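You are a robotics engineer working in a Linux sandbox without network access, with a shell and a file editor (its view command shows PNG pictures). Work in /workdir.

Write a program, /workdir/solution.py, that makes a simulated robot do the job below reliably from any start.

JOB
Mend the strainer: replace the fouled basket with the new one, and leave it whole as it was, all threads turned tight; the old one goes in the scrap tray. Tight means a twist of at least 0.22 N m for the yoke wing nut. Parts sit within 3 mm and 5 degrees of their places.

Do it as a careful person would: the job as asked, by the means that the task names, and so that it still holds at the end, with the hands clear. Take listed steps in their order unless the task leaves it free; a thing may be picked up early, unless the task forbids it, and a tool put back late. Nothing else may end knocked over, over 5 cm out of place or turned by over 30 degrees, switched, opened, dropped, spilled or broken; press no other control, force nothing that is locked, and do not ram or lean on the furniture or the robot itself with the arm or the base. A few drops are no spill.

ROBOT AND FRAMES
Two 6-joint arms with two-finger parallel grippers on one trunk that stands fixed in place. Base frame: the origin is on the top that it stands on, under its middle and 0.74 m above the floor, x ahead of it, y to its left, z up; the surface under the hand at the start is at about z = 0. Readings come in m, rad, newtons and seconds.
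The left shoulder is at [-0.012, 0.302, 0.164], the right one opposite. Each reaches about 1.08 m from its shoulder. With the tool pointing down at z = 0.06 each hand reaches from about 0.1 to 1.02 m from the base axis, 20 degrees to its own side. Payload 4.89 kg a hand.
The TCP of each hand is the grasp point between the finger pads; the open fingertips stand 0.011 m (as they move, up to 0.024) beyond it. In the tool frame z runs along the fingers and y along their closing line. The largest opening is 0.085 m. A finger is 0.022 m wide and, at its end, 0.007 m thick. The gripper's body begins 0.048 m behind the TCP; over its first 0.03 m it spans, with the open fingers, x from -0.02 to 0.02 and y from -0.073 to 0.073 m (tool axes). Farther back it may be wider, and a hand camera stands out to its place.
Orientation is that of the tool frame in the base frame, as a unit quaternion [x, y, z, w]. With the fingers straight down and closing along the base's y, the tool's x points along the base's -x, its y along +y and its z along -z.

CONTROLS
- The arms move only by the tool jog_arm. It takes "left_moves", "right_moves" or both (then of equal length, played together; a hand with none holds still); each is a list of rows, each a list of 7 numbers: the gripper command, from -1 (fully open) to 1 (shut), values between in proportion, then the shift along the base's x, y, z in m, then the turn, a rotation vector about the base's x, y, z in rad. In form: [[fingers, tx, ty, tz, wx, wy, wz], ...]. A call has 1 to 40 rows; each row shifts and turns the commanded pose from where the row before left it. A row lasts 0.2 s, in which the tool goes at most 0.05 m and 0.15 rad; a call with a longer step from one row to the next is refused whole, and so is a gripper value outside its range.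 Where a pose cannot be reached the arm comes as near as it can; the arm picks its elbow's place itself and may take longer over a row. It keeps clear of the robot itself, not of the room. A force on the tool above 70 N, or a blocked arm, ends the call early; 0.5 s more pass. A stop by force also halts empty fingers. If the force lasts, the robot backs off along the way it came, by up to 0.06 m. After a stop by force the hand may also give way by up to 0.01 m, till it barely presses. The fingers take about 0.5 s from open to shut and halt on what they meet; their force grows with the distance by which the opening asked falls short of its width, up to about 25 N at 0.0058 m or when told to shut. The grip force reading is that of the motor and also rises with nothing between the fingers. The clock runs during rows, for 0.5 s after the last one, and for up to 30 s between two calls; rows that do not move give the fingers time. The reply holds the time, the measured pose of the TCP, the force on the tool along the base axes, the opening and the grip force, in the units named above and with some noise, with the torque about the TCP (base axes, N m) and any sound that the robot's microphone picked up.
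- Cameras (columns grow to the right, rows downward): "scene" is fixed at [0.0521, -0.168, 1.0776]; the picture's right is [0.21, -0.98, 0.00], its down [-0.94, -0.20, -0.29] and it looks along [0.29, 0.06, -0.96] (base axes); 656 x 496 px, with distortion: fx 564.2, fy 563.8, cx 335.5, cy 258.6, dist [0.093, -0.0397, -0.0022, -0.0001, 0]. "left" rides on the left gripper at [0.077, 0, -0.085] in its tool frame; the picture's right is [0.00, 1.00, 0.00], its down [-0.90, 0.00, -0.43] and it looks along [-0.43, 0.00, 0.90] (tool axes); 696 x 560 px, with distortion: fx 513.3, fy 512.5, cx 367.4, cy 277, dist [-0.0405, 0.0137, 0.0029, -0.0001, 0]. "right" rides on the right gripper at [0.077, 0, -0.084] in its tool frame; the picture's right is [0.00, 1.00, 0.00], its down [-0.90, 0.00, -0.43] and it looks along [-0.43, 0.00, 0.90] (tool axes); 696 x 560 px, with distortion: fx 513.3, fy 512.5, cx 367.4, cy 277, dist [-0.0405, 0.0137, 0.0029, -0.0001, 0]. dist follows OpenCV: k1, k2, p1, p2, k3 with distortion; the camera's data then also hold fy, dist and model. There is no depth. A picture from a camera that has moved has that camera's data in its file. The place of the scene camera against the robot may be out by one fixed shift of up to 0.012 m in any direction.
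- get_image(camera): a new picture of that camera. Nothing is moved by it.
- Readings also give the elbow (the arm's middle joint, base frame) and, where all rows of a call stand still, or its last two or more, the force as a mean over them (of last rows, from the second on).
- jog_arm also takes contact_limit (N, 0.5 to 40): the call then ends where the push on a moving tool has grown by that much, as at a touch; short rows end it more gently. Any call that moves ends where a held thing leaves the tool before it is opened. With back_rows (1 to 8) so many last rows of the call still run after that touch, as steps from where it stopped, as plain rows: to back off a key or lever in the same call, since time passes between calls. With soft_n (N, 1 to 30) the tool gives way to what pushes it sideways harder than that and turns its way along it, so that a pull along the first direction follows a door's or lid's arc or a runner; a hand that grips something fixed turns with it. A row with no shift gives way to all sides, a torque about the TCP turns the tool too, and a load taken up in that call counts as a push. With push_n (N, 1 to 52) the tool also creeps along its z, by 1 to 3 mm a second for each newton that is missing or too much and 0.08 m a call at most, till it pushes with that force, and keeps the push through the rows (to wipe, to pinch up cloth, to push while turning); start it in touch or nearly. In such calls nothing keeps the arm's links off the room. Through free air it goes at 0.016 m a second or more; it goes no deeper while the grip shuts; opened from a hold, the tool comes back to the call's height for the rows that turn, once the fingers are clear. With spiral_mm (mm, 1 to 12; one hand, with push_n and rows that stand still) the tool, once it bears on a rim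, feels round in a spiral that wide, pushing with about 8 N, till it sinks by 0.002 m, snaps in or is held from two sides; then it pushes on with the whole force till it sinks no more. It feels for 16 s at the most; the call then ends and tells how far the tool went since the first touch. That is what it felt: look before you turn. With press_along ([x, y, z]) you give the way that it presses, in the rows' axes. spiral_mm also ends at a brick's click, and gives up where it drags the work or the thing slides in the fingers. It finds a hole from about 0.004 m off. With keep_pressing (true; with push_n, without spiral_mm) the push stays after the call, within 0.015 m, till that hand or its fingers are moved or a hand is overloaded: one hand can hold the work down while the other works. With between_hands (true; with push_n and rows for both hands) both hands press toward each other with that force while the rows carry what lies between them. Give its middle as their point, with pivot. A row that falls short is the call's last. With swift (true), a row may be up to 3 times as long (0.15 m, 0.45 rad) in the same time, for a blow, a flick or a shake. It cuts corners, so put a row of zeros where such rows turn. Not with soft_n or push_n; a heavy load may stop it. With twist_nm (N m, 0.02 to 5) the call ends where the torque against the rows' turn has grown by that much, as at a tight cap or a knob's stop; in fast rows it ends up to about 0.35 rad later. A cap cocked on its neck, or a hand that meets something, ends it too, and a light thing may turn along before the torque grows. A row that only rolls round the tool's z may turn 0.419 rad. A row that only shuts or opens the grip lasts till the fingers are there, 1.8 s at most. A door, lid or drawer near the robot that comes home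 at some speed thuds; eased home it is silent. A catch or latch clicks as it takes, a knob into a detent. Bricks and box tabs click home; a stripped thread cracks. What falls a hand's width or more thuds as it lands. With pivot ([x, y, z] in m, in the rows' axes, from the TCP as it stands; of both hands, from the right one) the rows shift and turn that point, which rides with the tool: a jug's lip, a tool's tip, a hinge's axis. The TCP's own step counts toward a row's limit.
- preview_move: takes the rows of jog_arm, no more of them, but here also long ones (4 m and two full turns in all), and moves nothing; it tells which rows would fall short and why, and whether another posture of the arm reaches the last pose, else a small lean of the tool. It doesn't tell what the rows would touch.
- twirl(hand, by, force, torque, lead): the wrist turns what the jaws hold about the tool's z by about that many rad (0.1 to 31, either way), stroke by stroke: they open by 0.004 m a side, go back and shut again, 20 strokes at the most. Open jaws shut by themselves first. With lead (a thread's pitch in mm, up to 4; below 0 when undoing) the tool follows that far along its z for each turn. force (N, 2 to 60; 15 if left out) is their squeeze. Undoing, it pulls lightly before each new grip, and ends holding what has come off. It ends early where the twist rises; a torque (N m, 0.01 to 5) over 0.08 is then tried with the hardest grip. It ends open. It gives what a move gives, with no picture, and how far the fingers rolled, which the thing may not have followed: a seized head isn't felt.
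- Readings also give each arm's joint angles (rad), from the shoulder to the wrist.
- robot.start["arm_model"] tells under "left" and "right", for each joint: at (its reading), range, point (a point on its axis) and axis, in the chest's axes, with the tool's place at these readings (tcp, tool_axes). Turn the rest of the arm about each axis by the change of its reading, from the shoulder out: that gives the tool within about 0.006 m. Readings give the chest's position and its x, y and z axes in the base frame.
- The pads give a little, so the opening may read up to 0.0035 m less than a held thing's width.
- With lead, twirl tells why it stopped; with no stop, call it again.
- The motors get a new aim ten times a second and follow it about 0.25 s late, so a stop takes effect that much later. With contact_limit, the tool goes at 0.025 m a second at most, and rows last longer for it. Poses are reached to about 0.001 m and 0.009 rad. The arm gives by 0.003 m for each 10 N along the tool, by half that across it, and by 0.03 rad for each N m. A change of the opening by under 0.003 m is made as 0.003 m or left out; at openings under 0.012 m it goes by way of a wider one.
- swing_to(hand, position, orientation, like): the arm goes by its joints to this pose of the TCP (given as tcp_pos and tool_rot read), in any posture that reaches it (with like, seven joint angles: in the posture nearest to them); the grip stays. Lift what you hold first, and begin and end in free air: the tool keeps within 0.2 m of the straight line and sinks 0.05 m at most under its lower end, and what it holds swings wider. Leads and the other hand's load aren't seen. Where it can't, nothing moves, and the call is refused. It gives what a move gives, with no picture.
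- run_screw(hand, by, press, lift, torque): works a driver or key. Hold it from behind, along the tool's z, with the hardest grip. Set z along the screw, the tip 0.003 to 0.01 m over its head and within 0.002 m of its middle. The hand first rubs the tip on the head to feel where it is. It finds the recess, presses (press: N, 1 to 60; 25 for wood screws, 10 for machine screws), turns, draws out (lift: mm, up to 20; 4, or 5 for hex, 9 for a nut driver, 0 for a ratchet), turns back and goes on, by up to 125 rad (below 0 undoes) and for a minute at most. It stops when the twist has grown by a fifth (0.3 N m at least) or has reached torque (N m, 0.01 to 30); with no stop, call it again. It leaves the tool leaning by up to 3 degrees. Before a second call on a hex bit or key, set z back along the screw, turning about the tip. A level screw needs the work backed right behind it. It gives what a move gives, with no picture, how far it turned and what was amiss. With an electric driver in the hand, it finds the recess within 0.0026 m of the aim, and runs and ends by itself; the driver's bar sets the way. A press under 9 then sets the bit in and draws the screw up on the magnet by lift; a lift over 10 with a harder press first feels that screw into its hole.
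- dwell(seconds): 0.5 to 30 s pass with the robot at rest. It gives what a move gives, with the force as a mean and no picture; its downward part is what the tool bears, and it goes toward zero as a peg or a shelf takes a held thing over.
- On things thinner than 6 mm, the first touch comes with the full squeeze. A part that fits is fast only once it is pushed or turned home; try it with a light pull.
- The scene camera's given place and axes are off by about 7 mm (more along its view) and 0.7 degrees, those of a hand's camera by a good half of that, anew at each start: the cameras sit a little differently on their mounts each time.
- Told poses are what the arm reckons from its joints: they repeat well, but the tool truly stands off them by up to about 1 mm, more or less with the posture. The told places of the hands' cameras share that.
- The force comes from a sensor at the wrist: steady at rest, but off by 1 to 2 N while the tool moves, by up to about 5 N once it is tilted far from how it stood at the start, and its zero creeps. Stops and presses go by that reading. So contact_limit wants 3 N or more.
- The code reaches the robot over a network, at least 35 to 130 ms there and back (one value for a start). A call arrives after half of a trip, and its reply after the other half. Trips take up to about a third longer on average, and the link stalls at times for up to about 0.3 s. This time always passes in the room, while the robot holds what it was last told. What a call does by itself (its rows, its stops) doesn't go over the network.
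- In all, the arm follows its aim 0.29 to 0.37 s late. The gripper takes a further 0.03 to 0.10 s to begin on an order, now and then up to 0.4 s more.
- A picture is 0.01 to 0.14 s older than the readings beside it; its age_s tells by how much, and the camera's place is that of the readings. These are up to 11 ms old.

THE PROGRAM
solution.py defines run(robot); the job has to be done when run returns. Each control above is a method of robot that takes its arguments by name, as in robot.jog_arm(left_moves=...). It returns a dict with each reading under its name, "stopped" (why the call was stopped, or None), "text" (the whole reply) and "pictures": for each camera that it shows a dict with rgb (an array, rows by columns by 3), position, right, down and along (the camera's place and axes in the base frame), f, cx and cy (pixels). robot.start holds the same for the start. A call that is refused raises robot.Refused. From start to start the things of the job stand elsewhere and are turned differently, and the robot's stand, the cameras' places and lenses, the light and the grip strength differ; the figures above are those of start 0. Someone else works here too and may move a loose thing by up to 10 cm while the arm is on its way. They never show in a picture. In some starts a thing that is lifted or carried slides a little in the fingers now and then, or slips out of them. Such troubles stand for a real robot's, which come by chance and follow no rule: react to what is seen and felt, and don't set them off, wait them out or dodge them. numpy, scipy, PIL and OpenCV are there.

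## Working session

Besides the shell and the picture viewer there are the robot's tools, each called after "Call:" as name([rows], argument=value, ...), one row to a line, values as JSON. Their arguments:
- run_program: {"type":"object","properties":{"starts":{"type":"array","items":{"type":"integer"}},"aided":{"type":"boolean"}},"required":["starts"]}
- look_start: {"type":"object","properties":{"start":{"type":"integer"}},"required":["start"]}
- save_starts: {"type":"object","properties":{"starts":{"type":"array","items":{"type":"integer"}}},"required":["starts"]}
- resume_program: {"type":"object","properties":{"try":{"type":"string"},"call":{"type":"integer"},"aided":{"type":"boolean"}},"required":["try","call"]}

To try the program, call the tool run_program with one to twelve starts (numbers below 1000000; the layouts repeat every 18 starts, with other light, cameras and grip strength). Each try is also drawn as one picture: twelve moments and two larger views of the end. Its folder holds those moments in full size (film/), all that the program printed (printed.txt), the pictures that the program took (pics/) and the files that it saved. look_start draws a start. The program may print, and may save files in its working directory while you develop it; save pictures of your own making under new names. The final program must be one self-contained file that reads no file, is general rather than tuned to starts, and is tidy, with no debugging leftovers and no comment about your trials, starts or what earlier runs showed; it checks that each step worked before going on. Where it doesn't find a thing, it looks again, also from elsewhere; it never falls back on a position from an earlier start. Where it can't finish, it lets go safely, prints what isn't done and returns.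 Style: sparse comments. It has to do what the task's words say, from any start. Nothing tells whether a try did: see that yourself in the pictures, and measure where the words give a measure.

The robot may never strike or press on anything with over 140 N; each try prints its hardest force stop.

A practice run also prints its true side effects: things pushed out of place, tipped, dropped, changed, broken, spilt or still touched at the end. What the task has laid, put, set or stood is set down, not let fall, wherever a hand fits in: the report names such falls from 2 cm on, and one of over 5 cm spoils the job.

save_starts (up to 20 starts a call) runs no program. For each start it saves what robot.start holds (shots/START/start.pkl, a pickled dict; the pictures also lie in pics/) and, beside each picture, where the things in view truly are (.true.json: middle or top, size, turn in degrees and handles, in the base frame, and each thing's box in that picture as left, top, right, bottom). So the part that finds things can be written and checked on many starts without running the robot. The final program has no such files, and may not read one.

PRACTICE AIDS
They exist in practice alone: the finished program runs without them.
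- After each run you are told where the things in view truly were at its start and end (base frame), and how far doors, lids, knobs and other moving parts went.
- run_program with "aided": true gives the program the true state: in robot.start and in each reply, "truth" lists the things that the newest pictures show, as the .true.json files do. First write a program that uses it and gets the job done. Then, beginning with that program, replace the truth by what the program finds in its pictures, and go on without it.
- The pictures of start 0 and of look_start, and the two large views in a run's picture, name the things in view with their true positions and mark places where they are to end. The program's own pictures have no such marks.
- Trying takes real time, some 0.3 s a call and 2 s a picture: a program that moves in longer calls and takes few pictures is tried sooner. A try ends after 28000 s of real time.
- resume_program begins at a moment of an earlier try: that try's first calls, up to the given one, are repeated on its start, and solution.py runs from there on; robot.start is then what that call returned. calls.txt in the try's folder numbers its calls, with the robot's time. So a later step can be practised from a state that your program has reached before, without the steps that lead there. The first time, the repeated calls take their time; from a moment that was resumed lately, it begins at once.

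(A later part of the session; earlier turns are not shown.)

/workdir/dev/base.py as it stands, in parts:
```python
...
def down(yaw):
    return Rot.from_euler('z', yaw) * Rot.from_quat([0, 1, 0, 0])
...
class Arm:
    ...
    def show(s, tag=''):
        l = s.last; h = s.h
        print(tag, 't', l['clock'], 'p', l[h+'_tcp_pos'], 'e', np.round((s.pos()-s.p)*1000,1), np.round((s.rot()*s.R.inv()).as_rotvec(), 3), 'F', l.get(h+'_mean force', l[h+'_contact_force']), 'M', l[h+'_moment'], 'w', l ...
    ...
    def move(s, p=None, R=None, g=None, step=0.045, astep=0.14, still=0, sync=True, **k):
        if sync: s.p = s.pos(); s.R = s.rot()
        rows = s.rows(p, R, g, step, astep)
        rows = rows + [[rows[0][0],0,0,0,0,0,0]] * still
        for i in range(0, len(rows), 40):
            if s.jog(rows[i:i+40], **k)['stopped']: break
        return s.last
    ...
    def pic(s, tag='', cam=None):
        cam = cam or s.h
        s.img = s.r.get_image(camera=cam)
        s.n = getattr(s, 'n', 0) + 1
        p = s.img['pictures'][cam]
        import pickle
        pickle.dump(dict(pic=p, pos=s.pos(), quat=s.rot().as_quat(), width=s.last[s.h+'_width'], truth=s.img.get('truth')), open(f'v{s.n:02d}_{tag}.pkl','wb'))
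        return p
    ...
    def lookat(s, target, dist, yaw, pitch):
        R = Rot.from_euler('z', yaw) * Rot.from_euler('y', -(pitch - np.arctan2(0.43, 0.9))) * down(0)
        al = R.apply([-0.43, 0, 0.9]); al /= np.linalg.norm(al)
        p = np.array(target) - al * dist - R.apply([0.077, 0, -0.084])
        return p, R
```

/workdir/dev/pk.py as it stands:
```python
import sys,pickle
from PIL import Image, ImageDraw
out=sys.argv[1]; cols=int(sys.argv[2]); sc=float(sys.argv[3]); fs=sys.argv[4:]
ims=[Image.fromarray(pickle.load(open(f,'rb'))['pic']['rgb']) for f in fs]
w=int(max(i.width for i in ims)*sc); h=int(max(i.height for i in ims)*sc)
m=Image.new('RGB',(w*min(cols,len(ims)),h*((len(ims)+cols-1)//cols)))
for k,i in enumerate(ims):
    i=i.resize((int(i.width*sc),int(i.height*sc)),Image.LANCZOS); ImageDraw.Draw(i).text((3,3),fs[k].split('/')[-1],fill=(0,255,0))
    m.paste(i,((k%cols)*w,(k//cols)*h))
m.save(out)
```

```bash
cd /workdir; cat dev/base.py > solution.py; cat >> solution.py <<'EOF'

def run(robot):
    a = Arm(robot, 'right'); b = Arm(robot, 'left')
    b.move([0.33, 0.52, 0.42]); a.last = b.last
    a.move([a.p[0], a.p[1], max(a.p[2], 0.36)])
    T = {}
    for tgt in ([0.27, -0.33, 0], [0.29, 0.02, 0]):
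        a.move(*a.lookat(tgt, 0.52, 0, 0)); a.show(); a.pic('survey')
        T.update({t['name']: t for t in a.img['truth']})
    pot = T['strainer pot']; c = np.array(pot['centre'][:2]); y = np.radians(pot['yaw'] + 90)
    for dy, z in ((np.pi/2, 0.30), (0, 0.24), (-np.pi/2, 0.27)):
        a.move([*c, z], down(y + dy), astep=0.145); a.show(); a.pic('pot')
    T.update({t['name']: t for t in a.img['truth']})
    nb = T['new basket']; k = np.array(nb['centre'][:2]); ky = np.radians(nb['yaw'])
    print('basket', k, nb['yaw'], 'rho', np.hypot(*(k - [0.06, -0.42])), np.degrees(np.arctan2(k[1] + 0.42, k[0] - 0.06)))
    a.move([*c, 0.32])
    for flip in (0, np.pi):
        for tilt in (0, 0.35, -0.35, 0.7, -0.7):
            yaw = (ky + flip + np.pi) % (2*np.pi) - np.pi
            R = Rot.from_euler('z', yaw) * Rot.from_euler('y', tilt) * down(0)
            g = np.array([*k, 0.108]) - R.apply([0, 0, 0.016])
            w = g - R.apply([0, 0, 0.242]) - [0.06, -0.42, 0]
            al = np.arctan2(w[1], w[0]) - np.arcsin(min(1, 0.1333 / np.hypot(w[0], w[1])))
            rows = [[0, *(g + [0,0,0.15] - a.p), *(R * a.R.inv()).as_rotvec()], [0, 0, 0, -0.15, 0, 0, 0]]
            r = robot.preview_move(right_moves=[[float(x) for x in q] for q in rows])
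            print(round(np.degrees(yaw)), tilt, 'alpha', round(np.degrees(al)), repr(r['text'][:330]))
    print(r.keys())
EOF
```

```text
(no output)
```

Call:
run_program(starts=[2,3,10], aided=true)

```text
start 2: the program ran to its end; ended at 19 s after 23 calls; force stops 0; side effects: none; picture: runs/011_start2/film.png
truly, at the start (base frame, m): strainer pot middle [0.254, -0.211, 0.094], turned -130.0 degrees; strainer lid middle [0.254, -0.211, 0.139], turned -130.0 degrees; clamp yoke middle [0.254, -0.211, 0.165], turned -130.0 degrees; yoke wing nut middle [0.291, -0.166, 0.183], turned -130.0 degrees; yoke wing nut middle [0.217, -0.256, 0.183], turned -130.0 degrees; scrap tray top [0.283, 0.029, 0.004], turned -74.0 degrees; leaflet middle [0.5, -0.285, 0.133], turned -89.0 degrees; scrap tray middle [0.283, 0.029, 0.015], turned -74.0 degrees
truly, at the end (base frame, m): strainer pot middle [0.254, -0.211, 0.094], turned -130.0 degrees; new basket middle [0.183, -0.471, 0.061], turned -31.0 degrees; strainer lid middle [0.254, -0.211, 0.139], turned -130.0 degrees; clamp yoke middle [0.254, -0.211, 0.165], turned -130.0 degrees; yoke wing nut middle [0.291, -0.166, 0.183], turned -130.0 degrees; yoke wing nut middle [0.217, -0.256, 0.183], turned -130.0 degrees; scrap tray top [0.283, 0.029, 0.004], turned -74.0 degrees; leaflet middle [0.5, -0.285, 0.133], turned -89.0 degrees; scrap tray middle [0.283, 0.029, 0.015], turned -74.0 degrees
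0.11, 0.0] w 0.0853 j6 0.59 
 t 11.1 p [0.2539, -0.2112, 0.2993] e [-0.1 -0.2 -0.7] [ 0.007  0.008 -0.002] F [0.6, 0.0, 0.4] M [-0.01, 0.08, 0.01] w 0.0853 j6 -0.546 
 t 14.2 p [0.2546, -0.2113, 0.2404] e [ 0.6 -0.3  0.4] [-0.002  0.005  0.002] F [0.2, -0.1, 0.6] M [0.01, 0.02, 0.0] w 0.0853 j6 1.028 
 t 17.2 p [0.2535, -0.2117, 0.2706] e [-0.5 -0.7  0.6] [ 0.006  0.001 -0.005] F [0.4, -0.2, 0.3] M [0.02, 0.05, 0.0] w 0.0853 j6 2.601 
basket [ 0.183 -0.471] -31.0 rho 0.13315404612703288 -22.520565602896884
-31 0 alpha -113 "right hand would fall short: row 1, 2 (row 1: the arm would meet the robot's body; short by 0.108 m and 0.681 rad; no clear posture reaches the last pose from here; it does with the tool turned by [-0.122, 0.506, 0.0] rad about the base axes)"
-31 0.35 alpha -63 "right hand would fall short: row 1, 2 (row 1: the arm would meet the robot's body; short by 0.114 m and 0.733 rad; no clear posture reaches the last pose from here; it does with the tool turned by [-0.209, 0.122, 0.087] rad about the base axes)"
-31 -0.35 alpha -97 "right hand would fall short: row 1, 2 (row 1: the arm can't take that pose from this posture; short by 0.096 m and 0.628 rad; no clear posture reaches the last pose from here)"
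-31 0.7 alpha -54 'every row is in reach'
-31 -0.7 alpha 29 "right hand would fall short: row 1, 2 (row 1: the arm can't take that pose from this posture; short by 0.084 m and 0.559 rad; no clear posture reaches the last pose from here)"
149 0 alpha -113 "right hand would fall short: row 1, 2 (row 1: the arm would meet the robot's body; short by 0.107 m and 0.541 rad; no clear posture reaches the last pose from here; it does with the tool turned by [-0.454, 0.262, 0.0] rad about the base axes)"
149 0.35 alpha -97 "right hand would fall short: row 1, 2 (row 1: the arm would meet the robot's body; short by 0.129 m and 0.681 rad; no clear posture reaches the last pose from here)"
149 -0.35 alpha -63 "right hand would fall short: row 2 (row 2: the arm would meet the robot's body; short by 0.098 m and 0.0 rad; no clear posture reaches the last pose from here; it does with the tool turned by [-0.209, 0.122, 0.087] rad about the base axes)"
149 0.7 alpha 29 "right hand would fall short: row 1, 2 (row 1: the arm can't take that pose from this posture; short by 0.15 m and 0.838 rad; no clear posture reaches the last pose from here)"
149 -0.7 alpha -54 'every row is in reach'
dict_keys(['stopped', 'text', 'every row is in reach', 'truth', 'pictures'])

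start 3: the program ran to its end; ended at 20 s after 23 calls; force stops 0; side effects: none; picture: runs/011_start3/film.png
truly, at the start (base frame, m): strainer pot middle [0.148, -0.138, 0.094], turned -95.0 degrees; new basket middle [0.167, -0.358, 0.061], turned -127.0 degrees; strainer lid middle [0.148, -0.138, 0.139], turned -95.0 degrees; clamp yoke middle [0.148, -0.138, 0.165], turned -95.0 degrees; yoke wing nut middle [0.154, -0.081, 0.183], turned -95.0 degrees; yoke wing nut middle [0.143, -0.196, 0.183], turned -95.0 degrees; scrap tray top [0.181, 0.179, 0.004], turned -102.0 degrees; leaflet middle [0.418, -0.096, 0.133], turned -82.0 degrees; scrap tray middle [0.181, 0.179, 0.015], turned -102.0 degrees
truly, at the end (base frame, m): strainer pot middle [0.148, -0.138, 0.094], turned -95.0 degrees; new basket middle [0.167, -0.358, 0.061], turned -127.0 degrees; strainer lid middle [0.148, -0.138, 0.139], turned -95.0 degrees; clamp yoke middle [0.148, -0.138, 0.165], turned -95.0 degrees; yoke wing nut middle [0.154, -0.081, 0.183], turned -95.0 degrees; yoke wing nut middle [0.143, -0.196, 0.183], turned -95.0 degrees; scrap tray top [0.181, 0.179, 0.004], turned -102.0 degrees; leaflet middle [0.418, -0.096, 0.133], turned -82.0 degrees; scrap tray middle [0.181, 0.179, 0.015], turned -102.0 degrees
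: 44 N', 'stops so far: 1']
 t 14.5 p [0.1491, -0.1379, 0.2403] e [1.1 0.1 0.3] [-0.004  0.004  0.001] F [0.2, 0.0, 0.5] M [0.0, 0.02, 0.02] w 0.0852 j6 0.878 ['head pan, tilt: [-0.054, 1.019]', 'hardest press of base, trunk or arm so far: 44 N', 'stops so far: 1']
 t 17.5 p [0.1479, -0.1382, 0.2698] e [-0.1 -0.2 -0.2] [-0.001 -0.001 -0.002] F [0.3, -0.4, -0.8] M [0.06, 0.05, 0.0] w 0.0852 j6 2.459 ['head pan, tilt: [-0.054, 1.019]', 'hardest press of base, trunk or arm so far: 44 N', 'stops so far: 1']
basket [ 0.167 -0.358] -127.0 rho 0.12366486970841802 30.089686238776668
-127 0 alpha -60 "right hand would fall short: row 1, 2 (row 1: the arm would meet the robot's body; short by 0.025 m and 0.07 rad; no clear posture reaches the last pose from here; it does with the tool turned by [-0.524, -0.07, 0.0] rad about the base axes)"
-127 0.35 alpha -99 "right hand would fall short: row 1, 2 (row 1: the arm can't take that pose from this posture; short by 0.099 m and 0.279 rad; no clear posture reaches the last pose from here)"
-127 -0.35 alpha 0 "right hand would fall short: row 2 (row 2: the arm would meet the robot's body; short by 0.091 m and 0.0 rad; no clear posture reaches the last pose from here; it does with the tool turned by [-0.244, -0.035, 0.07] rad about the base axes)"
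-127 0.7 alpha -174 "right hand would fall short: row 1, 2 (row 1: the arm can't take that pose from this posture; short by 0.133 m and 0.489 rad; no clear posture reaches the last pose from here)"
-127 -0.7 alpha 15 'every row is in reach'
53 0 alpha -60 "right hand would fall short: row 1, 2 (row 1: the arm would meet the robot's body; short by 0.027 m and 0.314 rad; no clear posture reaches the last pose from here)"
53 0.35 alpha 0 "right hand would fall short: row 2 (row 2: the arm would meet the robot's body; short by 0.092 m and 0.0 rad; no clear posture reaches the last pose from here; it does with the tool turned by [-0.244, -0.035, 0.07] rad about the base axes)"
53 -0.35 alpha -99 "right hand would fall short: row 1, 2 (row 1: the arm can't take that pose from this posture; short by 0.096 m and 1.082 rad; no clear posture reaches the last pose from here)"
53 0.7 alpha 15 'every row is in reach'
53 -0.7 alpha -174 "right hand would fall short: row 1, 2 (row 1: the arm can't take that pose from this posture; short by 0.113 m and 1.257 rad; no clear posture reaches the last pose from here)"
dict_keys(['stopped', 'text', 'right hand would fall short', 'truth', 'pictures'])

start 10: the program ran to its end; ended at 21 s after 23 calls; force stops 0; side effects: none; picture: runs/011_start10/film.png
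truly, at the start (base frame, m): strainer pot middle [0.191, -0.164, 0.094], turned -63.0 degrees; new basket middle [0.193, -0.351, 0.061], turned 121.0 degrees; strainer lid middle [0.191, -0.164, 0.139], turned -63.0 degrees; clamp yoke middle [0.191, -0.164, 0.165], turned -63.0 degrees; yoke wing nut middle [0.165, -0.112, 0.183], turned -63.0 degrees; yoke wing nut middle [0.218, -0.215, 0.183], turned -63.0 degrees; scrap tray top [0.252, 0.143, 0.004], turned -89.0 degrees; leaflet middle [0.474, -0.181, 0.133], turned -100.0 degrees
truly, at the end (base frame, m): strainer pot middle [0.191, -0.164, 0.094], turned -63.0 degrees; new basket middle [0.193, -0.351, 0.061], turned 121.0 degrees; strainer lid middle [0.191, -0.164, 0.139], turned -63.0 degrees; clamp yoke middle [0.191, -0.164, 0.165], turned -63.0 degrees; yoke wing nut middle [0.165, -0.112, 0.183], turned -63.0 degrees; yoke wing nut middle [0.218, -0.215, 0.183], turned -63.0 degrees; scrap tray top [0.252, 0.143, 0.004], turned -89.0 degrees; leaflet middle [0.474, -0.181, 0.133], turned -100.0 degrees; scrap tray middle [0.252, 0.143, 0.015], turned -89.0 degrees
 rad about the base axes)'
121 0.35 alpha 7 'right hand would fall short: row 1, 2 (row 1: joint 6 at its end (1 is at the shoulder); short by 0.088 m and 1.466 rad; no clear posture reaches the last pose from here; it does with the tool turned by [-0.244, 0.052, -0.07] rad about the base axes)'
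121 -0.35 alpha -50 'right hand would fall short: row 1, 2 (row 1: joint 6 at its end (1 is at the shoulder); short by 0.033 m and 0.541 rad; no clear posture reaches the last pose from here; it does with the tool turned by [-0.489, 0.105, 0.122] rad about the base axes)'
121 0.7 alpha 39 'right hand would fall short: row 1, 2 (row 1: joint 6 at its end (1 is at the shoulder); short by 0.096 m and 1.641 rad; no clear posture reaches the last pose from here; it does with the tool turned by [-0.227, 0.017, -0.122] rad about the base axes)'
121 -0.7 alpha -54 'right hand would fall short: row 1, 2 (row 1: joint 6 at its end (1 is at the shoulder); short by 0.018 m and 0.297 rad; no clear posture reaches the last pose from here; it does with the tool turned by [-0.471, 0.052, 0.244] rad about the base axes)'
-59 0 alpha -35 "right hand would fall short: row 2 (row 2: the arm would meet the robot's body; short by 0.115 m and 0.0 rad; no clear posture reaches the last pose from here; it does with the tool turned by [-0.262, 0.454, 0.0] rad about the base axes)"
-59 0.35 alpha -50 "right hand would fall short: row 1, 2 (row 1: the arm would meet the robot's body; short by 0.031 m and 0.052 rad; no clear posture reaches the last pose from here; it does with the tool turned by [-0.244, 0.419, 0.175] rad about the base axes)"
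-59 -0.35 alpha 7 "right hand would fall short: row 2 (row 2: the arm would meet the robot's body; short by 0.072 m and 0.0 rad; no clear posture reaches the last pose from here; it does with the tool turned by [-0.122, 0.209, -0.087] rad about the base axes)"
-59 0.7 alpha -54 "right hand would fall short: row 2 (row 2: the arm would meet the robot's body; short by 0.134 m and 0.0 rad; no clear posture reaches the last pose from here; it does with the tool turned by [-0.209, 0.349, 0.332] rad about the base axes)"
-59 -0.7 alpha 39 "right hand would fall short: row 2 (row 2: the arm would meet the robot's body; short by 0.053 m and 0.0 rad; no clear posture reaches the last pose from here; it does with the tool turned by [-0.105, 0.175, -0.175] rad about the base axes)"
dict_keys(['stopped', 'text', 'right hand would fall short', 'truth', 'pictures'])
```

```bash
cd /workdir; ls runs; for s in 2 3 10; do R=$(ls -d runs/*_start$s | tail -1); grep -v "^ t" $R/printed.txt | cut -c1-330 ; done
```

```text
002_start0
003_start0
004_start0
005_start0
006_start0
007_start0
008_start0
009_start0
010_start0
011_start10
011_start2
011_start3
basket [ 0.183 -0.471] -31.0 rho 0.13315404612703288 -22.520565602896884
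-31 0 alpha -113 "right hand would fall short: row 1, 2 (row 1: the arm would meet the robot's body; short by 0.108 m and 0.681 rad; no clear posture reaches the last pose from here; it does with the tool turned by [-0.122, 0.506, 0.0] rad about the base axes)"
-31 0.35 alpha -63 "right hand would fall short: row 1, 2 (row 1: the arm would meet the robot's body; short by 0.114 m and 0.733 rad; no clear posture reaches the last pose from here; it does with the tool turned by [-0.209, 0.122, 0.087] rad about the base axes)"
-31 -0.35 alpha -97 "right hand would fall short: row 1, 2 (row 1: the arm can't take that pose from this posture; short by 0.096 m and 0.628 rad; no clear posture reaches the last pose from here)"
-31 0.7 alpha -54 'every row is in reach'
-31 -0.7 alpha 29 "right hand would fall short: row 1, 2 (row 1: the arm can't take that pose from this posture; short by 0.084 m and 0.559 rad; no clear posture reaches the last pose from here)"
149 0 alpha -113 "right hand would fall short: row 1, 2 (row 1: the arm would meet the robot's body; short by 0.107 m and 0.541 rad; no clear posture reaches the last pose from here; it does with the tool turned by [-0.454, 0.262, 0.0] rad about the base axes)"
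149 0.35 alpha -97 "right hand would fall short: row 1, 2 (row 1: the arm would meet the robot's body; short by 0.129 m and 0.681 rad; no clear posture reaches the last pose from here)"
149 -0.35 alpha -63 "right hand would fall short: row 2 (row 2: the arm would meet the robot's body; short by 0.098 m and 0.0 rad; no clear posture reaches the last pose from here; it does with the tool turned by [-0.209, 0.122, 0.087] rad about the base axes)"
149 0.7 alpha 29 "right hand would fall short: row 1, 2 (row 1: the arm can't take that pose from this posture; short by 0.15 m and 0.838 rad; no clear posture reaches the last pose from here)"
149 -0.7 alpha -54 'every row is in reach'
dict_keys(['stopped', 'text', 'every row is in reach', 'truth', 'pictures'])
basket [ 0.167 -0.358] -127.0 rho 0.12366486970841802 30.089686238776668
-127 0 alpha -60 "right hand would fall short: row 1, 2 (row 1: the arm would meet the robot's body; short by 0.025 m and 0.07 rad; no clear posture reaches the last pose from here; it does with the tool turned by [-0.524, -0.07, 0.0] rad about the base axes)"
-127 0.35 alpha -99 "right hand would fall short: row 1, 2 (row 1: the arm can't take that pose from this posture; short by 0.099 m and 0.279 rad; no clear posture reaches the last pose from here)"
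-127 -0.35 alpha 0 "right hand would fall short: row 2 (row 2: the arm would meet the robot's body; short by 0.091 m and 0.0 rad; no clear posture reaches the last pose from here; it does with the tool turned by [-0.244, -0.035, 0.07] rad about the base axes)"
-127 0.7 alpha -174 "right hand would fall short: row 1, 2 (row 1: the arm can't take that pose from this posture; short by 0.133 m and 0.489 rad; no clear posture reaches the last pose from here)"
-127 -0.7 alpha 15 'every row is in reach'
53 0 alpha -60 "right hand would fall short: row 1, 2 (row 1: the arm would meet the robot's body; short by 0.027 m and 0.314 rad; no clear posture reaches the last pose from here)"
53 0.35 alpha 0 "right hand would fall short: row 2 (row 2: the arm would meet the robot's body; short by 0.092 m and 0.0 rad; no clear posture reaches the last pose from here; it does with the tool turned by [-0.244, -0.035, 0.07] rad about the base axes)"
53 -0.35 alpha -99 "right hand would fall short: row 1, 2 (row 1: the arm can't take that pose from this posture; short by 0.096 m and 1.082 rad; no clear posture reaches the last pose from here)"
53 0.7 alpha 15 'every row is in reach'
53 -0.7 alpha -174 "right hand would fall short: row 1, 2 (row 1: the arm can't take that pose from this posture; short by 0.113 m and 1.257 rad; no clear posture reaches the last pose from here)"
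dict_keys(['stopped', 'text', 'right hand would fall short', 'truth', 'pictures'])
basket [ 0.193 -0.351] 121.0 rho 0.14983324063771697 27.420148573344715
121 0 alpha -35 'right hand would fall short: row 1, 2 (row 1: joint 6 at its end (1 is at the shoulder); short by 0.068 m and 1.117 rad; no clear posture reaches the last pose from here; it does with the tool turned by [-0.506, 0.122, 0.0] rad about the base axes)'
121 0.35 alpha 7 'right hand would fall short: row 1, 2 (row 1: joint 6 at its end (1 is at the shoulder); short by 0.088 m and 1.466 rad; no clear posture reaches the last pose from here; it does with the tool turned by [-0.244, 0.052, -0.07] rad about the base axes)'
121 -0.35 alpha -50 'right hand would fall short: row 1, 2 (row 1: joint 6 at its end (1 is at the shoulder); short by 0.033 m and 0.541 rad; no clear posture reaches the last pose from here; it does with the tool turned by [-0.489, 0.105, 0.122] rad about the base axes)'
121 0.7 alpha 39 'right hand would fall short: row 1, 2 (row 1: joint 6 at its end (1 is at the shoulder); short by 0.096 m and 1.641 rad; no clear posture reaches the last pose from here; it does with the tool turned by [-0.227, 0.017, -0.122] rad about the base axes)'
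121 -0.7 alpha -54 'right hand would fall short: row 1, 2 (row 1: joint 6 at its end (1 is at the shoulder); short by 0.018 m and 0.297 rad; no clear posture reaches the last pose from here; it does with the tool turned by [-0.471, 0.052, 0.244] rad about the base axes)'
-59 0 alpha -35 "right hand would fall short: row 2 (row 2: the arm would meet the robot's body; short by 0.115 m and 0.0 rad; no clear posture reaches the last pose from here; it does with the tool turned by [-0.262, 0.454, 0.0] rad about the base axes)"
-59 0.35 alpha -50 "right hand would fall short: row 1, 2 (row 1: the arm would meet the robot's body; short by 0.031 m and 0.052 rad; no clear posture reaches the last pose from here; it does with the tool turned by [-0.244, 0.419, 0.175] rad about the base axes)"
-59 -0.35 alpha 7 "right hand would fall short: row 2 (row 2: the arm would meet the robot's body; short by 0.072 m and 0.0 rad; no clear posture reaches the last pose from here; it does with the tool turned by [-0.122, 0.209, -0.087] rad about the base axes)"
-59 0.7 alpha -54 "right hand would fall short: row 2 (row 2: the arm would meet the robot's body; short by 0.134 m and 0.0 rad; no clear posture reaches the last pose from here; it does with the tool turned by [-0.209, 0.349, 0.332] rad about the base axes)"
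-59 -0.7 alpha 39 "right hand would fall short: row 2 (row 2: the arm would meet the robot's body; short by 0.053 m and 0.0 rad; no clear posture reaches the last pose from here; it does with the tool turned by [-0.105, 0.175, -0.175] rad about the base axes)"
dict_keys(['stopped', 'text', 'right hand would fall short', 'truth', 'pictures'])
```

```bash
cd /workdir; grep "^ t" runs/011_start3/printed.txt | cut -c1-330 | head -3; cat runs/011_start3/calls.txt | head -12 | tr '\n' ';'; ls runs/011_start3/film; python3 dev/pk.py pics/b.png 3 0.6 runs/011_start{2,3,10}/v01* runs/011_start{2,3,10}/v02*; python3 - <<'EOF'
import pickle
for i in range(18):
    d=pickle.load(open(f'/workdir/shots/{i}/start.pkl','rb'))
    print(i, [k for k in d if not k.startswith(('left','right','chest')) and k not in('stopped','text','clock','pictures','arm_model')], d['right_joint angles'], d['arm_model']['right']['point'][0], end=' | ')
    print()
EOF
```

```text
 t 6.0 p [0.3035, -0.3299, 0.4112] e [0.2 0.1 0.2] [ 0.002 -0.008 -0.002] F [1.0, 0.4, -0.1] M [-0.04, 0.17, 0.01] w 0.0852 j6 -0.117 ['head pan, tilt: [-0.054, 1.019]']
 t 8.4 p [0.3032, -0.2011, 0.4017] e [0. 0. 0.] [0. 0. 0.] F [1.2, 0.9, 0.2] M [-0.11, 0.14, 0.04] w 0.0852 j6 0.216 ['the right forearm leant on something, up to 44 N', 'head pan, tilt: [-0.054, 1.019]', 'hardest press of base, trunk or arm so far: 44 N', 'stops so far: 1', 'stopped in row 5 (right hand): the arm was blocked (f
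 t 11.5 p [0.1473, -0.138, 0.3004] e [-0.7  0.   0.4] [ 0.    -0.    -0.002] F [0.4, -0.5, -0.1] M [0.08, 0.06, 0.02] w 0.0852 j6 -0.684 ['head pan, tilt: [-0.054, 1.019]', 'hardest press of base, trunk or arm so far: 44 N', 'stops so far: 1']
1 3.3 s jog_arm;2 4.3 s jog_arm;3 6.0 s jog_arm;4 6.1 s get_image;5 8.4 s jog_arm;6 8.5 s get_image;7 11.5 s jog_arm;8 11.5 s get_image;9 14.5 s jog_arm;10 14.6 s get_image;11 17.5 s jog_arm;12 17.6 s get_image;00_0s.png
01_0s.png
02_6s.png
03_6s.png
04_6s.png
05_11s.png
06_11s.png
07_18s.png
08_18s.png
09_18s.png
10_20s.png
11_20s.png
0 [] [-0.37, -0.244, 0.0, 1.63, 1.388, 1.571, -0.37] [0.06, -0.42, 0.0] | 
1 [] [-0.398, -0.112, 0.0, 1.459, 1.347, 1.571, -0.4] [0.06, -0.42, 0.0] | 
2 [] [0.009, -0.08, 0.0, 1.517, 1.436, 1.571, 0.009] [0.06, -0.42, 0.0] | 
3 ['head pan, tilt'] [0.009, -0.087, 0.0, 1.665, 1.578, 1.573, 0.01] [0.06, -0.42, 0.0] | 
4 [] [-0.122, 0.024, 0.0, 1.532, 1.557, 1.571, -0.122] [0.06, -0.42, 0.0] | 
5 [] [-0.473, -0.073, 0.0, 1.539, 1.466, 1.571, -0.473] [0.06, -0.42, 0.0] | 
6 [] [-0.483, -0.319, 0.0, 1.625, 1.304, 1.569, -0.483] [0.06, -0.42, 0.0] | 
7 [] [-0.754, -0.38, 0.0, 1.819, 1.438, 1.573, -0.754] [0.06, -0.42, 0.0] | 
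8 [] [0.009, -0.066, 0.0, 1.41, 1.346, 1.571, 0.009] [0.06, -0.42, 0.0] | 
9 [] [-0.021, -0.171, 0.0, 1.578, 1.407, 1.571, -0.021] [0.06, -0.42, 0.0] | 
10 [] [-0.26, -0.562, 0.0, 1.726, 1.164, 1.569, -0.26] [0.06, -0.42, 0.0] | 
11 [] [-0.143, -0.782, 0.0, 1.922, 1.141, 1.571, -0.143] [0.06, -0.42, 0.0] | 
12 ['head pan, tilt'] [0.25, -0.312, 0.0, 2.023, 1.71, 1.571, 0.25] [0.06, -0.42, 0.0] | 
13 [] [-0.131, -0.134, 0.0, 1.614, 1.478, 1.573, -0.131] [0.06, -0.42, 0.0] | 
14 [] [0.346, -0.038, 0.0, 1.41, 1.372, 1.571, 0.346] [0.06, -0.42, 0.0] | 
15 [] [-0.052, -0.002, 0.0, 1.396, 1.395, 1.571, -0.052] [0.06, -0.42, 0.0] | 
16 [] [0.021, -0.145, 0.0, 1.67, 1.525, 1.571, 0.019] [0.06, -0.42, 0.0] | 
17 [] [-0.295, -0.026, 0.0, 1.415, 1.389, 1.569, -0.298] [0.06, -0.42, 0.0] | 
```

View /workdir/runs/011_start3/film.png

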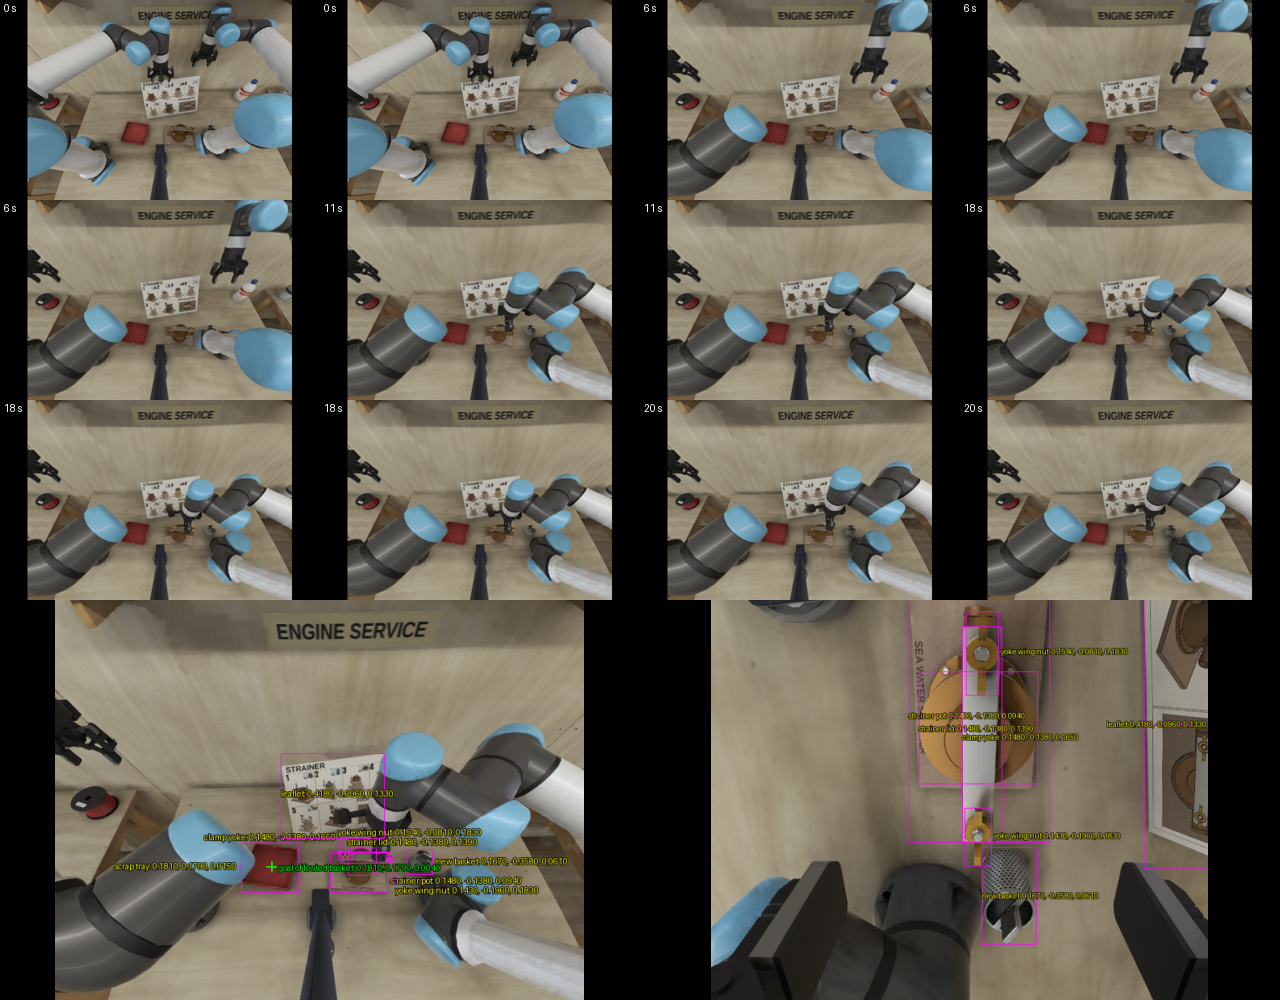

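View /workdir/pics/b.png

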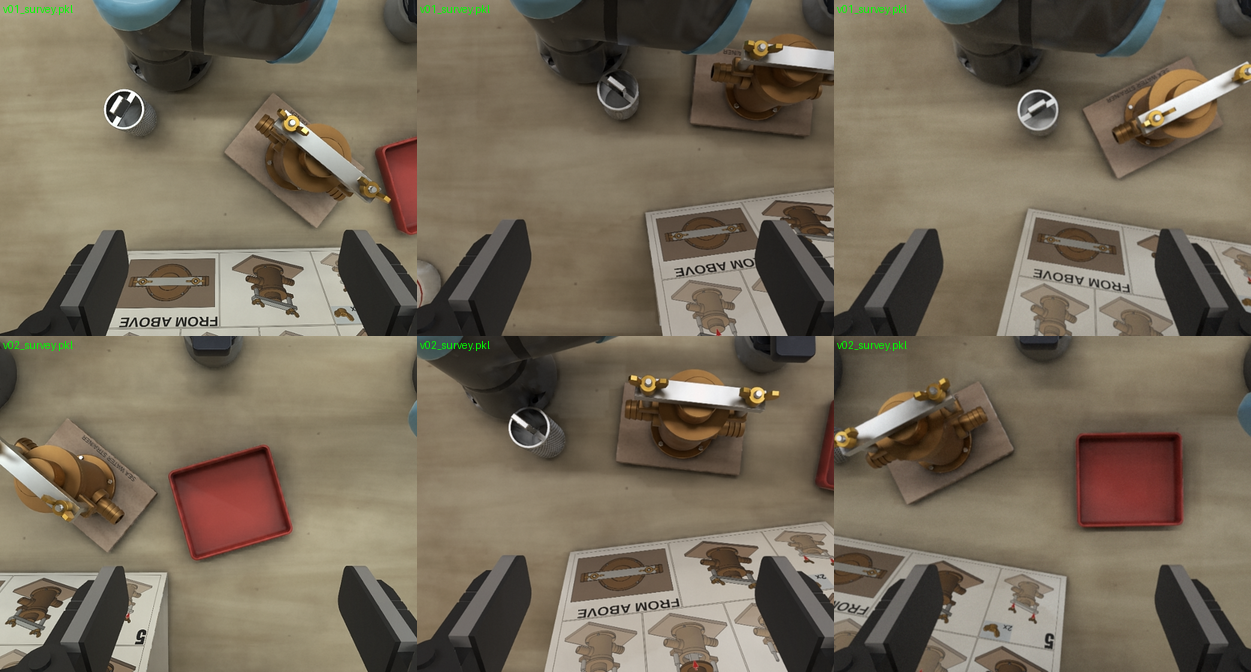

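```bash
cd /workdir; python3 - <<'EOF'
import pickle, numpy as np, cv2
from PIL import Image
ims=[]
for s,W in ((8,0.77),(3,0.57)):
    p=pickle.load(open(f'shots/{s}/start.pkl','rb'))['pictures']['scene']
    R=np.array([p['right'],p['down'],p['along']]); K=np.array([[p['f'],0,p['cx']],[0,p['fy'],p['cy']],[0,0,1]])
    im=p['rgb'].copy()
    def pr(P):
        return cv2.projectPoints(((np.array(P,float)-p['position'])@R.T),np.zeros(3),np.zeros(3),K,np.array(p['dist']))[0][:,0]
    ys=np.linspace(-0.8,0.8,30)
    for x,z,c in ((W,0,(255,0,0)),(W,0.6,(0,255,0)),(W,0.7,(0,255,255)),(W,0.8,(255,0,255)),(W-0.2,0.7,(255,255,0))):
        for q in pr([[x,y,z] for y in ys]): cv2.circle(im,(int(q[0]),int(q[1])),1,c,-1)
    ims.append(im)
Image.fromarray(np.hstack(ims)).save('pics/a.png')
EOF
```

```text
(no output)
```

View /workdir/pics/a.png

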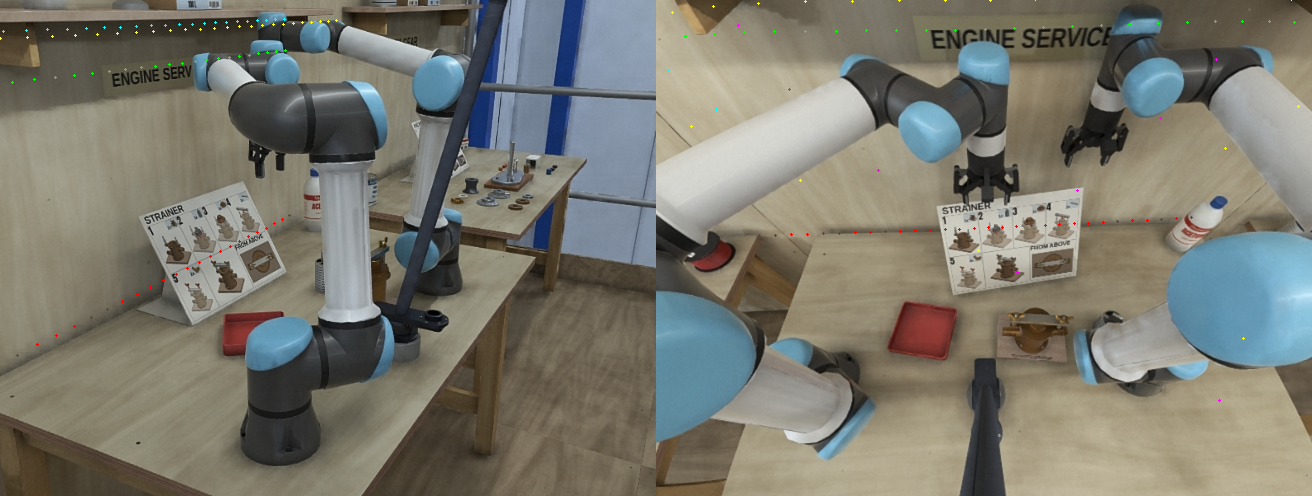

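```bash
cd /workdir; cat dev/base.py > solution.py; cat >> solution.py <<'EOF'

def run(robot):
    a = Arm(robot, 'right'); b = Arm(robot, 'left')
    b.move([0.28, 0.45, 0.34]); a.last = b.last
    a.move([min(a.p[0], 0.4), a.p[1], 0.34])
    T = {}
    for tgt in ([0.28, -0.30, 0], [0.28, 0.05, 0]):
        a.move(*a.lookat(tgt, 0.45, 0, 0)); a.pic('survey')
        if a.last['stopped']: a.show()
        T.update({t['name']: t for t in a.img['truth']})
    pot = T['strainer pot']; c = np.array(pot['centre'][:2]); y = np.radians(pot['yaw'] + 90)
    for dy, z in ((np.pi/2, 0.30), (0, 0.24), (-np.pi/2, 0.27)):
        a.move([*c, z], down(y + dy), astep=0.145); a.pic('pot')
        if a.last['stopped']: a.show()
    T.update({t['name']: t for t in a.img['truth']})
    print(T.get('new basket', {}).get('centre'))
EOF
```

```text
(no output)
```

Call:
run_program(starts=[19,22,23,24,25,26,27], aided=true)

```text
start 19: the program ran to its end; ended at 18 s after 12 calls; force stops 0; side effects: none; picture: runs/012_start19/film.png
truly, at the start (base frame, m): strainer pot middle [0.263, -0.135, 0.094], turned -54.0 degrees; new basket middle [0.257, -0.354, 0.061], turned 154.0 degrees; strainer lid middle [0.263, -0.135, 0.139], turned -54.0 degrees; clamp yoke middle [0.263, -0.135, 0.165], turned -54.0 degrees; yoke wing nut middle [0.229, -0.088, 0.183], turned -54.0 degrees; yoke wing nut middle [0.298, -0.182, 0.183], turned -54.0 degrees; scrap tray top [0.215, 0.203, 0.004], turned -126.0 degrees; leaflet middle [0.531, -0.145, 0.133], turned -101.0 degrees; acetone bottle middle [0.622, -0.7, 0.11], turned -110.0 degrees
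truly, at the end (base frame, m): strainer pot middle [0.263, -0.135, 0.094], turned -54.0 degrees; new basket middle [0.257, -0.354, 0.061], turned 154.0 degrees; strainer lid middle [0.263, -0.135, 0.139], turned -54.0 degrees; clamp yoke middle [0.263, -0.135, 0.165], turned -54.0 degrees; yoke wing nut middle [0.229, -0.088, 0.183], turned -54.0 degrees; yoke wing nut middle [0.298, -0.182, 0.183], turned -54.0 degrees; scrap tray top [0.215, 0.203, 0.004], turned -126.0 degrees; leaflet middle [0.531, -0.145, 0.133], turned -101.0 degrees; scrap tray middle [0.215, 0.203, 0.015], turned -126.0 degrees
[0.257, -0.354, 0.061]

start 22: the program ran to its end; ended at 18 s after 12 calls; force stops 0; side effects: none; picture: runs/012_start22/film.png
truly, at the start (base frame, m): strainer pot middle [0.296, -0.124, 0.094], turned -85.0 degrees; new basket middle [0.441, -0.199, 0.061], turned -115.0 degrees; strainer lid middle [0.296, -0.124, 0.139], turned -85.0 degrees; clamp yoke middle [0.296, -0.124, 0.165], turned -85.0 degrees; yoke wing nut middle [0.291, -0.066, 0.183], turned -85.0 degrees; yoke wing nut middle [0.301, -0.181, 0.183], turned -85.0 degrees; scrap tray top [0.322, 0.195, 0.004], turned -110.0 degrees; scrap tray middle [0.322, 0.195, 0.015], turned -110.0 degrees; leaflet middle [0.643, -0.138, 0.133], turned -89.0 degrees; acetone bottle middle [0.672, -0.7, 0.11], turned -110.0 degrees
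truly, at the end (base frame, m): strainer pot middle [0.296, -0.124, 0.094], turned -85.0 degrees; new basket middle [0.441, -0.199, 0.061], turned -115.0 degrees; strainer lid middle [0.296, -0.124, 0.139], turned -85.0 degrees; clamp yoke middle [0.296, -0.124, 0.165], turned -85.0 degrees; yoke wing nut middle [0.291, -0.066, 0.183], turned -85.0 degrees; yoke wing nut middle [0.301, -0.181, 0.183], turned -85.0 degrees; scrap tray top [0.322, 0.195, 0.004], turned -110.0 degrees; leaflet middle [0.643, -0.138, 0.133], turned -89.0 degrees; scrap tray middle [0.322, 0.195, 0.015], turned -110.0 degrees
[0.441, -0.199, 0.061]

start 23: the program ran to its end; ended at 18 s after 12 calls; force stops 0; side effects: none; picture: runs/012_start23/film.png
truly, at the start (base frame, m): strainer pot middle [0.243, -0.122, 0.094], turned -133.0 degrees; new basket middle [0.341, -0.486, 0.061], turned -50.0 degrees; strainer lid middle [0.243, -0.122, 0.139], turned -133.0 degrees; clamp yoke middle [0.243, -0.122, 0.165], turned -133.0 degrees; yoke wing nut middle [0.283, -0.08, 0.183], turned -133.0 degrees; yoke wing nut middle [0.203, -0.165, 0.183], turned -133.0 degrees; scrap tray top [0.209, 0.154, 0.004], turned -113.0 degrees; leaflet middle [0.629, -0.055, 0.133], turned -92.0 degrees; acetone bottle middle [0.672, -0.75, 0.11], turned -110.0 degrees; scrap tray middle [0.209, 0.154, 0.015], turned -113.0 degrees
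truly, at the end (base frame, m): strainer pot middle [0.243, -0.122, 0.094], turned -133.0 degrees; new basket middle [0.341, -0.486, 0.061], turned -50.0 degrees; strainer lid middle [0.243, -0.122, 0.139], turned -133.0 degrees; clamp yoke middle [0.243, -0.122, 0.165], turned -133.0 degrees; yoke wing nut middle [0.283, -0.08, 0.183], turned -133.0 degrees; yoke wing nut middle [0.203, -0.165, 0.183], turned -133.0 degrees; scrap tray top [0.209, 0.154, 0.004], turned -113.0 degrees; scrap tray middle [0.209, 0.154, 0.015], turned -113.0 degrees; leaflet middle [0.629, -0.055, 0.133], turned -92.0 degrees
[0.341, -0.486, 0.061]

start 24: the program ran to its end; ended at 19 s after 12 calls; force stops 0; side effects: none; picture: runs/012_start24/film.png
truly, at the start (base frame, m): strainer pot middle [0.199, -0.154, 0.094], turned -79.0 degrees; new basket middle [0.272, -0.334, 0.061], turned 177.0 degrees; strainer lid middle [0.199, -0.154, 0.139], turned -79.0 degrees; clamp yoke middle [0.199, -0.154, 0.165], turned -79.0 degrees; yoke wing nut middle [0.189, -0.097, 0.183], turned -79.0 degrees; yoke wing nut middle [0.21, -0.211, 0.183], turned -79.0 degrees; scrap tray top [0.243, 0.154, 0.004], turned -104.0 degrees; leaflet middle [0.532, -0.018, 0.133], turned -77.0 degrees; acetone bottle middle [0.672, -0.75, 0.11], turned -110.0 degrees
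truly, at the end (base frame, m): strainer pot middle [0.199, -0.154, 0.094], turned -79.0 degrees; new basket middle [0.272, -0.334, 0.061], turned 177.0 degrees; strainer lid middle [0.199, -0.154, 0.139], turned -79.0 degrees; clamp yoke middle [0.199, -0.154, 0.165], turned -79.0 degrees; yoke wing nut middle [0.189, -0.097, 0.183], turned -79.0 degrees; yoke wing nut middle [0.21, -0.211, 0.183], turned -79.0 degrees; scrap tray top [0.243, 0.154, 0.004], turned -104.0 degrees; leaflet middle [0.532, -0.018, 0.133], turned -77.0 degrees; scrap tray middle [0.243, 0.154, 0.015], turned -104.0 degrees
[0.272, -0.334, 0.061]

start 25: the program ran to its end; ended at 16 s after 12 calls; force stops 0; side effects: none; picture: runs/012_start25/film.png
truly, at the start (base frame, m): strainer pot middle [0.087, -0.153, 0.094], turned -166.0 degrees; new basket middle [0.26, -0.342, 0.061], turned 25.0 degrees; strainer lid middle [0.087, -0.152, 0.139], turned -166.0 degrees; clamp yoke middle [0.087, -0.154, 0.165], turned -166.0 degrees; yoke wing nut middle [0.144, -0.139, 0.183], turned -166.0 degrees; yoke wing nut middle [0.031, -0.167, 0.183], turned -166.0 degrees; leaflet middle [0.455, -0.235, 0.133], turned -97.0 degrees; acetone bottle middle [0.522, -0.75, 0.11], turned -110.0 degrees
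truly, at the end (base frame, m): strainer pot middle [0.087, -0.153, 0.094], turned -166.0 degrees; new basket middle [0.26, -0.342, 0.061], turned 25.0 degrees; strainer lid middle [0.087, -0.152, 0.139], turned -166.0 degrees; clamp yoke middle [0.087, -0.154, 0.165], turned -166.0 degrees; yoke wing nut middle [0.144, -0.139, 0.183], turned -166.0 degrees; yoke wing nut middle [0.031, -0.167, 0.183], turned -166.0 degrees; scrap tray middle [0.239, 0.119, 0.015], turned -108.0 degrees; leaflet middle [0.455, -0.235, 0.133], turned -97.0 degrees
[0.26, -0.342, 0.061]

start 26: the program ran to its end; ended at 17 s after 12 calls; force stops 0; side effects: none; picture: runs/012_start26/film.png
truly, at the start (base frame, m): strainer pot middle [0.144, -0.154, 0.094], turned -93.0 degrees; new basket middle [0.325, -0.236, 0.061], turned -120.0 degrees; strainer lid middle [0.145, -0.153, 0.139], turned -93.0 degrees; clamp yoke middle [0.143, -0.155, 0.165], turned -93.0 degrees; yoke wing nut middle [0.147, -0.096, 0.183], turned -93.0 degrees; yoke wing nut middle [0.141, -0.212, 0.183], turned -94.0 degrees; scrap tray top [0.334, 0.104, 0.004], turned -54.0 degrees; leaflet middle [0.592, -0.084, 0.133], turned -92.0 degrees
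truly, at the end (base frame, m): strainer pot middle [0.144, -0.154, 0.094], turned -93.0 degrees; new basket middle [0.325, -0.236, 0.061], turned -120.0 degrees; strainer lid middle [0.145, -0.153, 0.139], turned -93.0 degrees; clamp yoke middle [0.143, -0.155, 0.165], turned -93.0 degrees; yoke wing nut middle [0.147, -0.096, 0.183], turned -93.0 degrees; yoke wing nut middle [0.141, -0.212, 0.183], turned -94.0 degrees; scrap tray top [0.334, 0.104, 0.004], turned -54.0 degrees; scrap tray middle [0.334, 0.104, 0.015], turned -54.0 degrees
[0.325, -0.236, 0.061]

start 27: the program ran to its end; ended at 17 s after 12 calls; force stops 0; side effects: none; picture: runs/012_start27/film.png
truly, at the start (base frame, m): strainer pot middle [0.366, -0.132, 0.094], turned -70.0 degrees; new basket middle [0.285, -0.414, 0.061], turned 60.0 degrees; strainer lid middle [0.366, -0.132, 0.139], turned -70.0 degrees; clamp yoke middle [0.366, -0.132, 0.165], turned -70.0 degrees; yoke wing nut middle [0.347, -0.077, 0.183], turned -70.0 degrees; yoke wing nut middle [0.386, -0.187, 0.183], turned -70.0 degrees; scrap tray top [0.248, 0.129, 0.004], turned -64.0 degrees; leaflet middle [0.614, -0.091, 0.133], turned -94.0 degrees; scrap tray middle [0.248, 0.129, 0.015], turned -64.0 degrees
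truly, at the end (base frame, m): strainer pot middle [0.366, -0.132, 0.094], turned -70.0 degrees; new basket middle [0.285, -0.414, 0.061], turned 60.0 degrees; strainer lid middle [0.366, -0.132, 0.139], turned -70.0 degrees; clamp yoke middle [0.366, -0.132, 0.165], turned -70.0 degrees; yoke wing nut middle [0.347, -0.077, 0.183], turned -70.0 degrees; yoke wing nut middle [0.386, -0.187, 0.183], turned -70.0 degrees; scrap tray top [0.248, 0.129, 0.004], turned -64.0 degrees; leaflet middle [0.614, -0.091, 0.133], turned -94.0 degrees; scrap tray middle [0.248, 0.129, 0.015], turned -64.0 degrees
[0.285, -0.414, 0.061]
```

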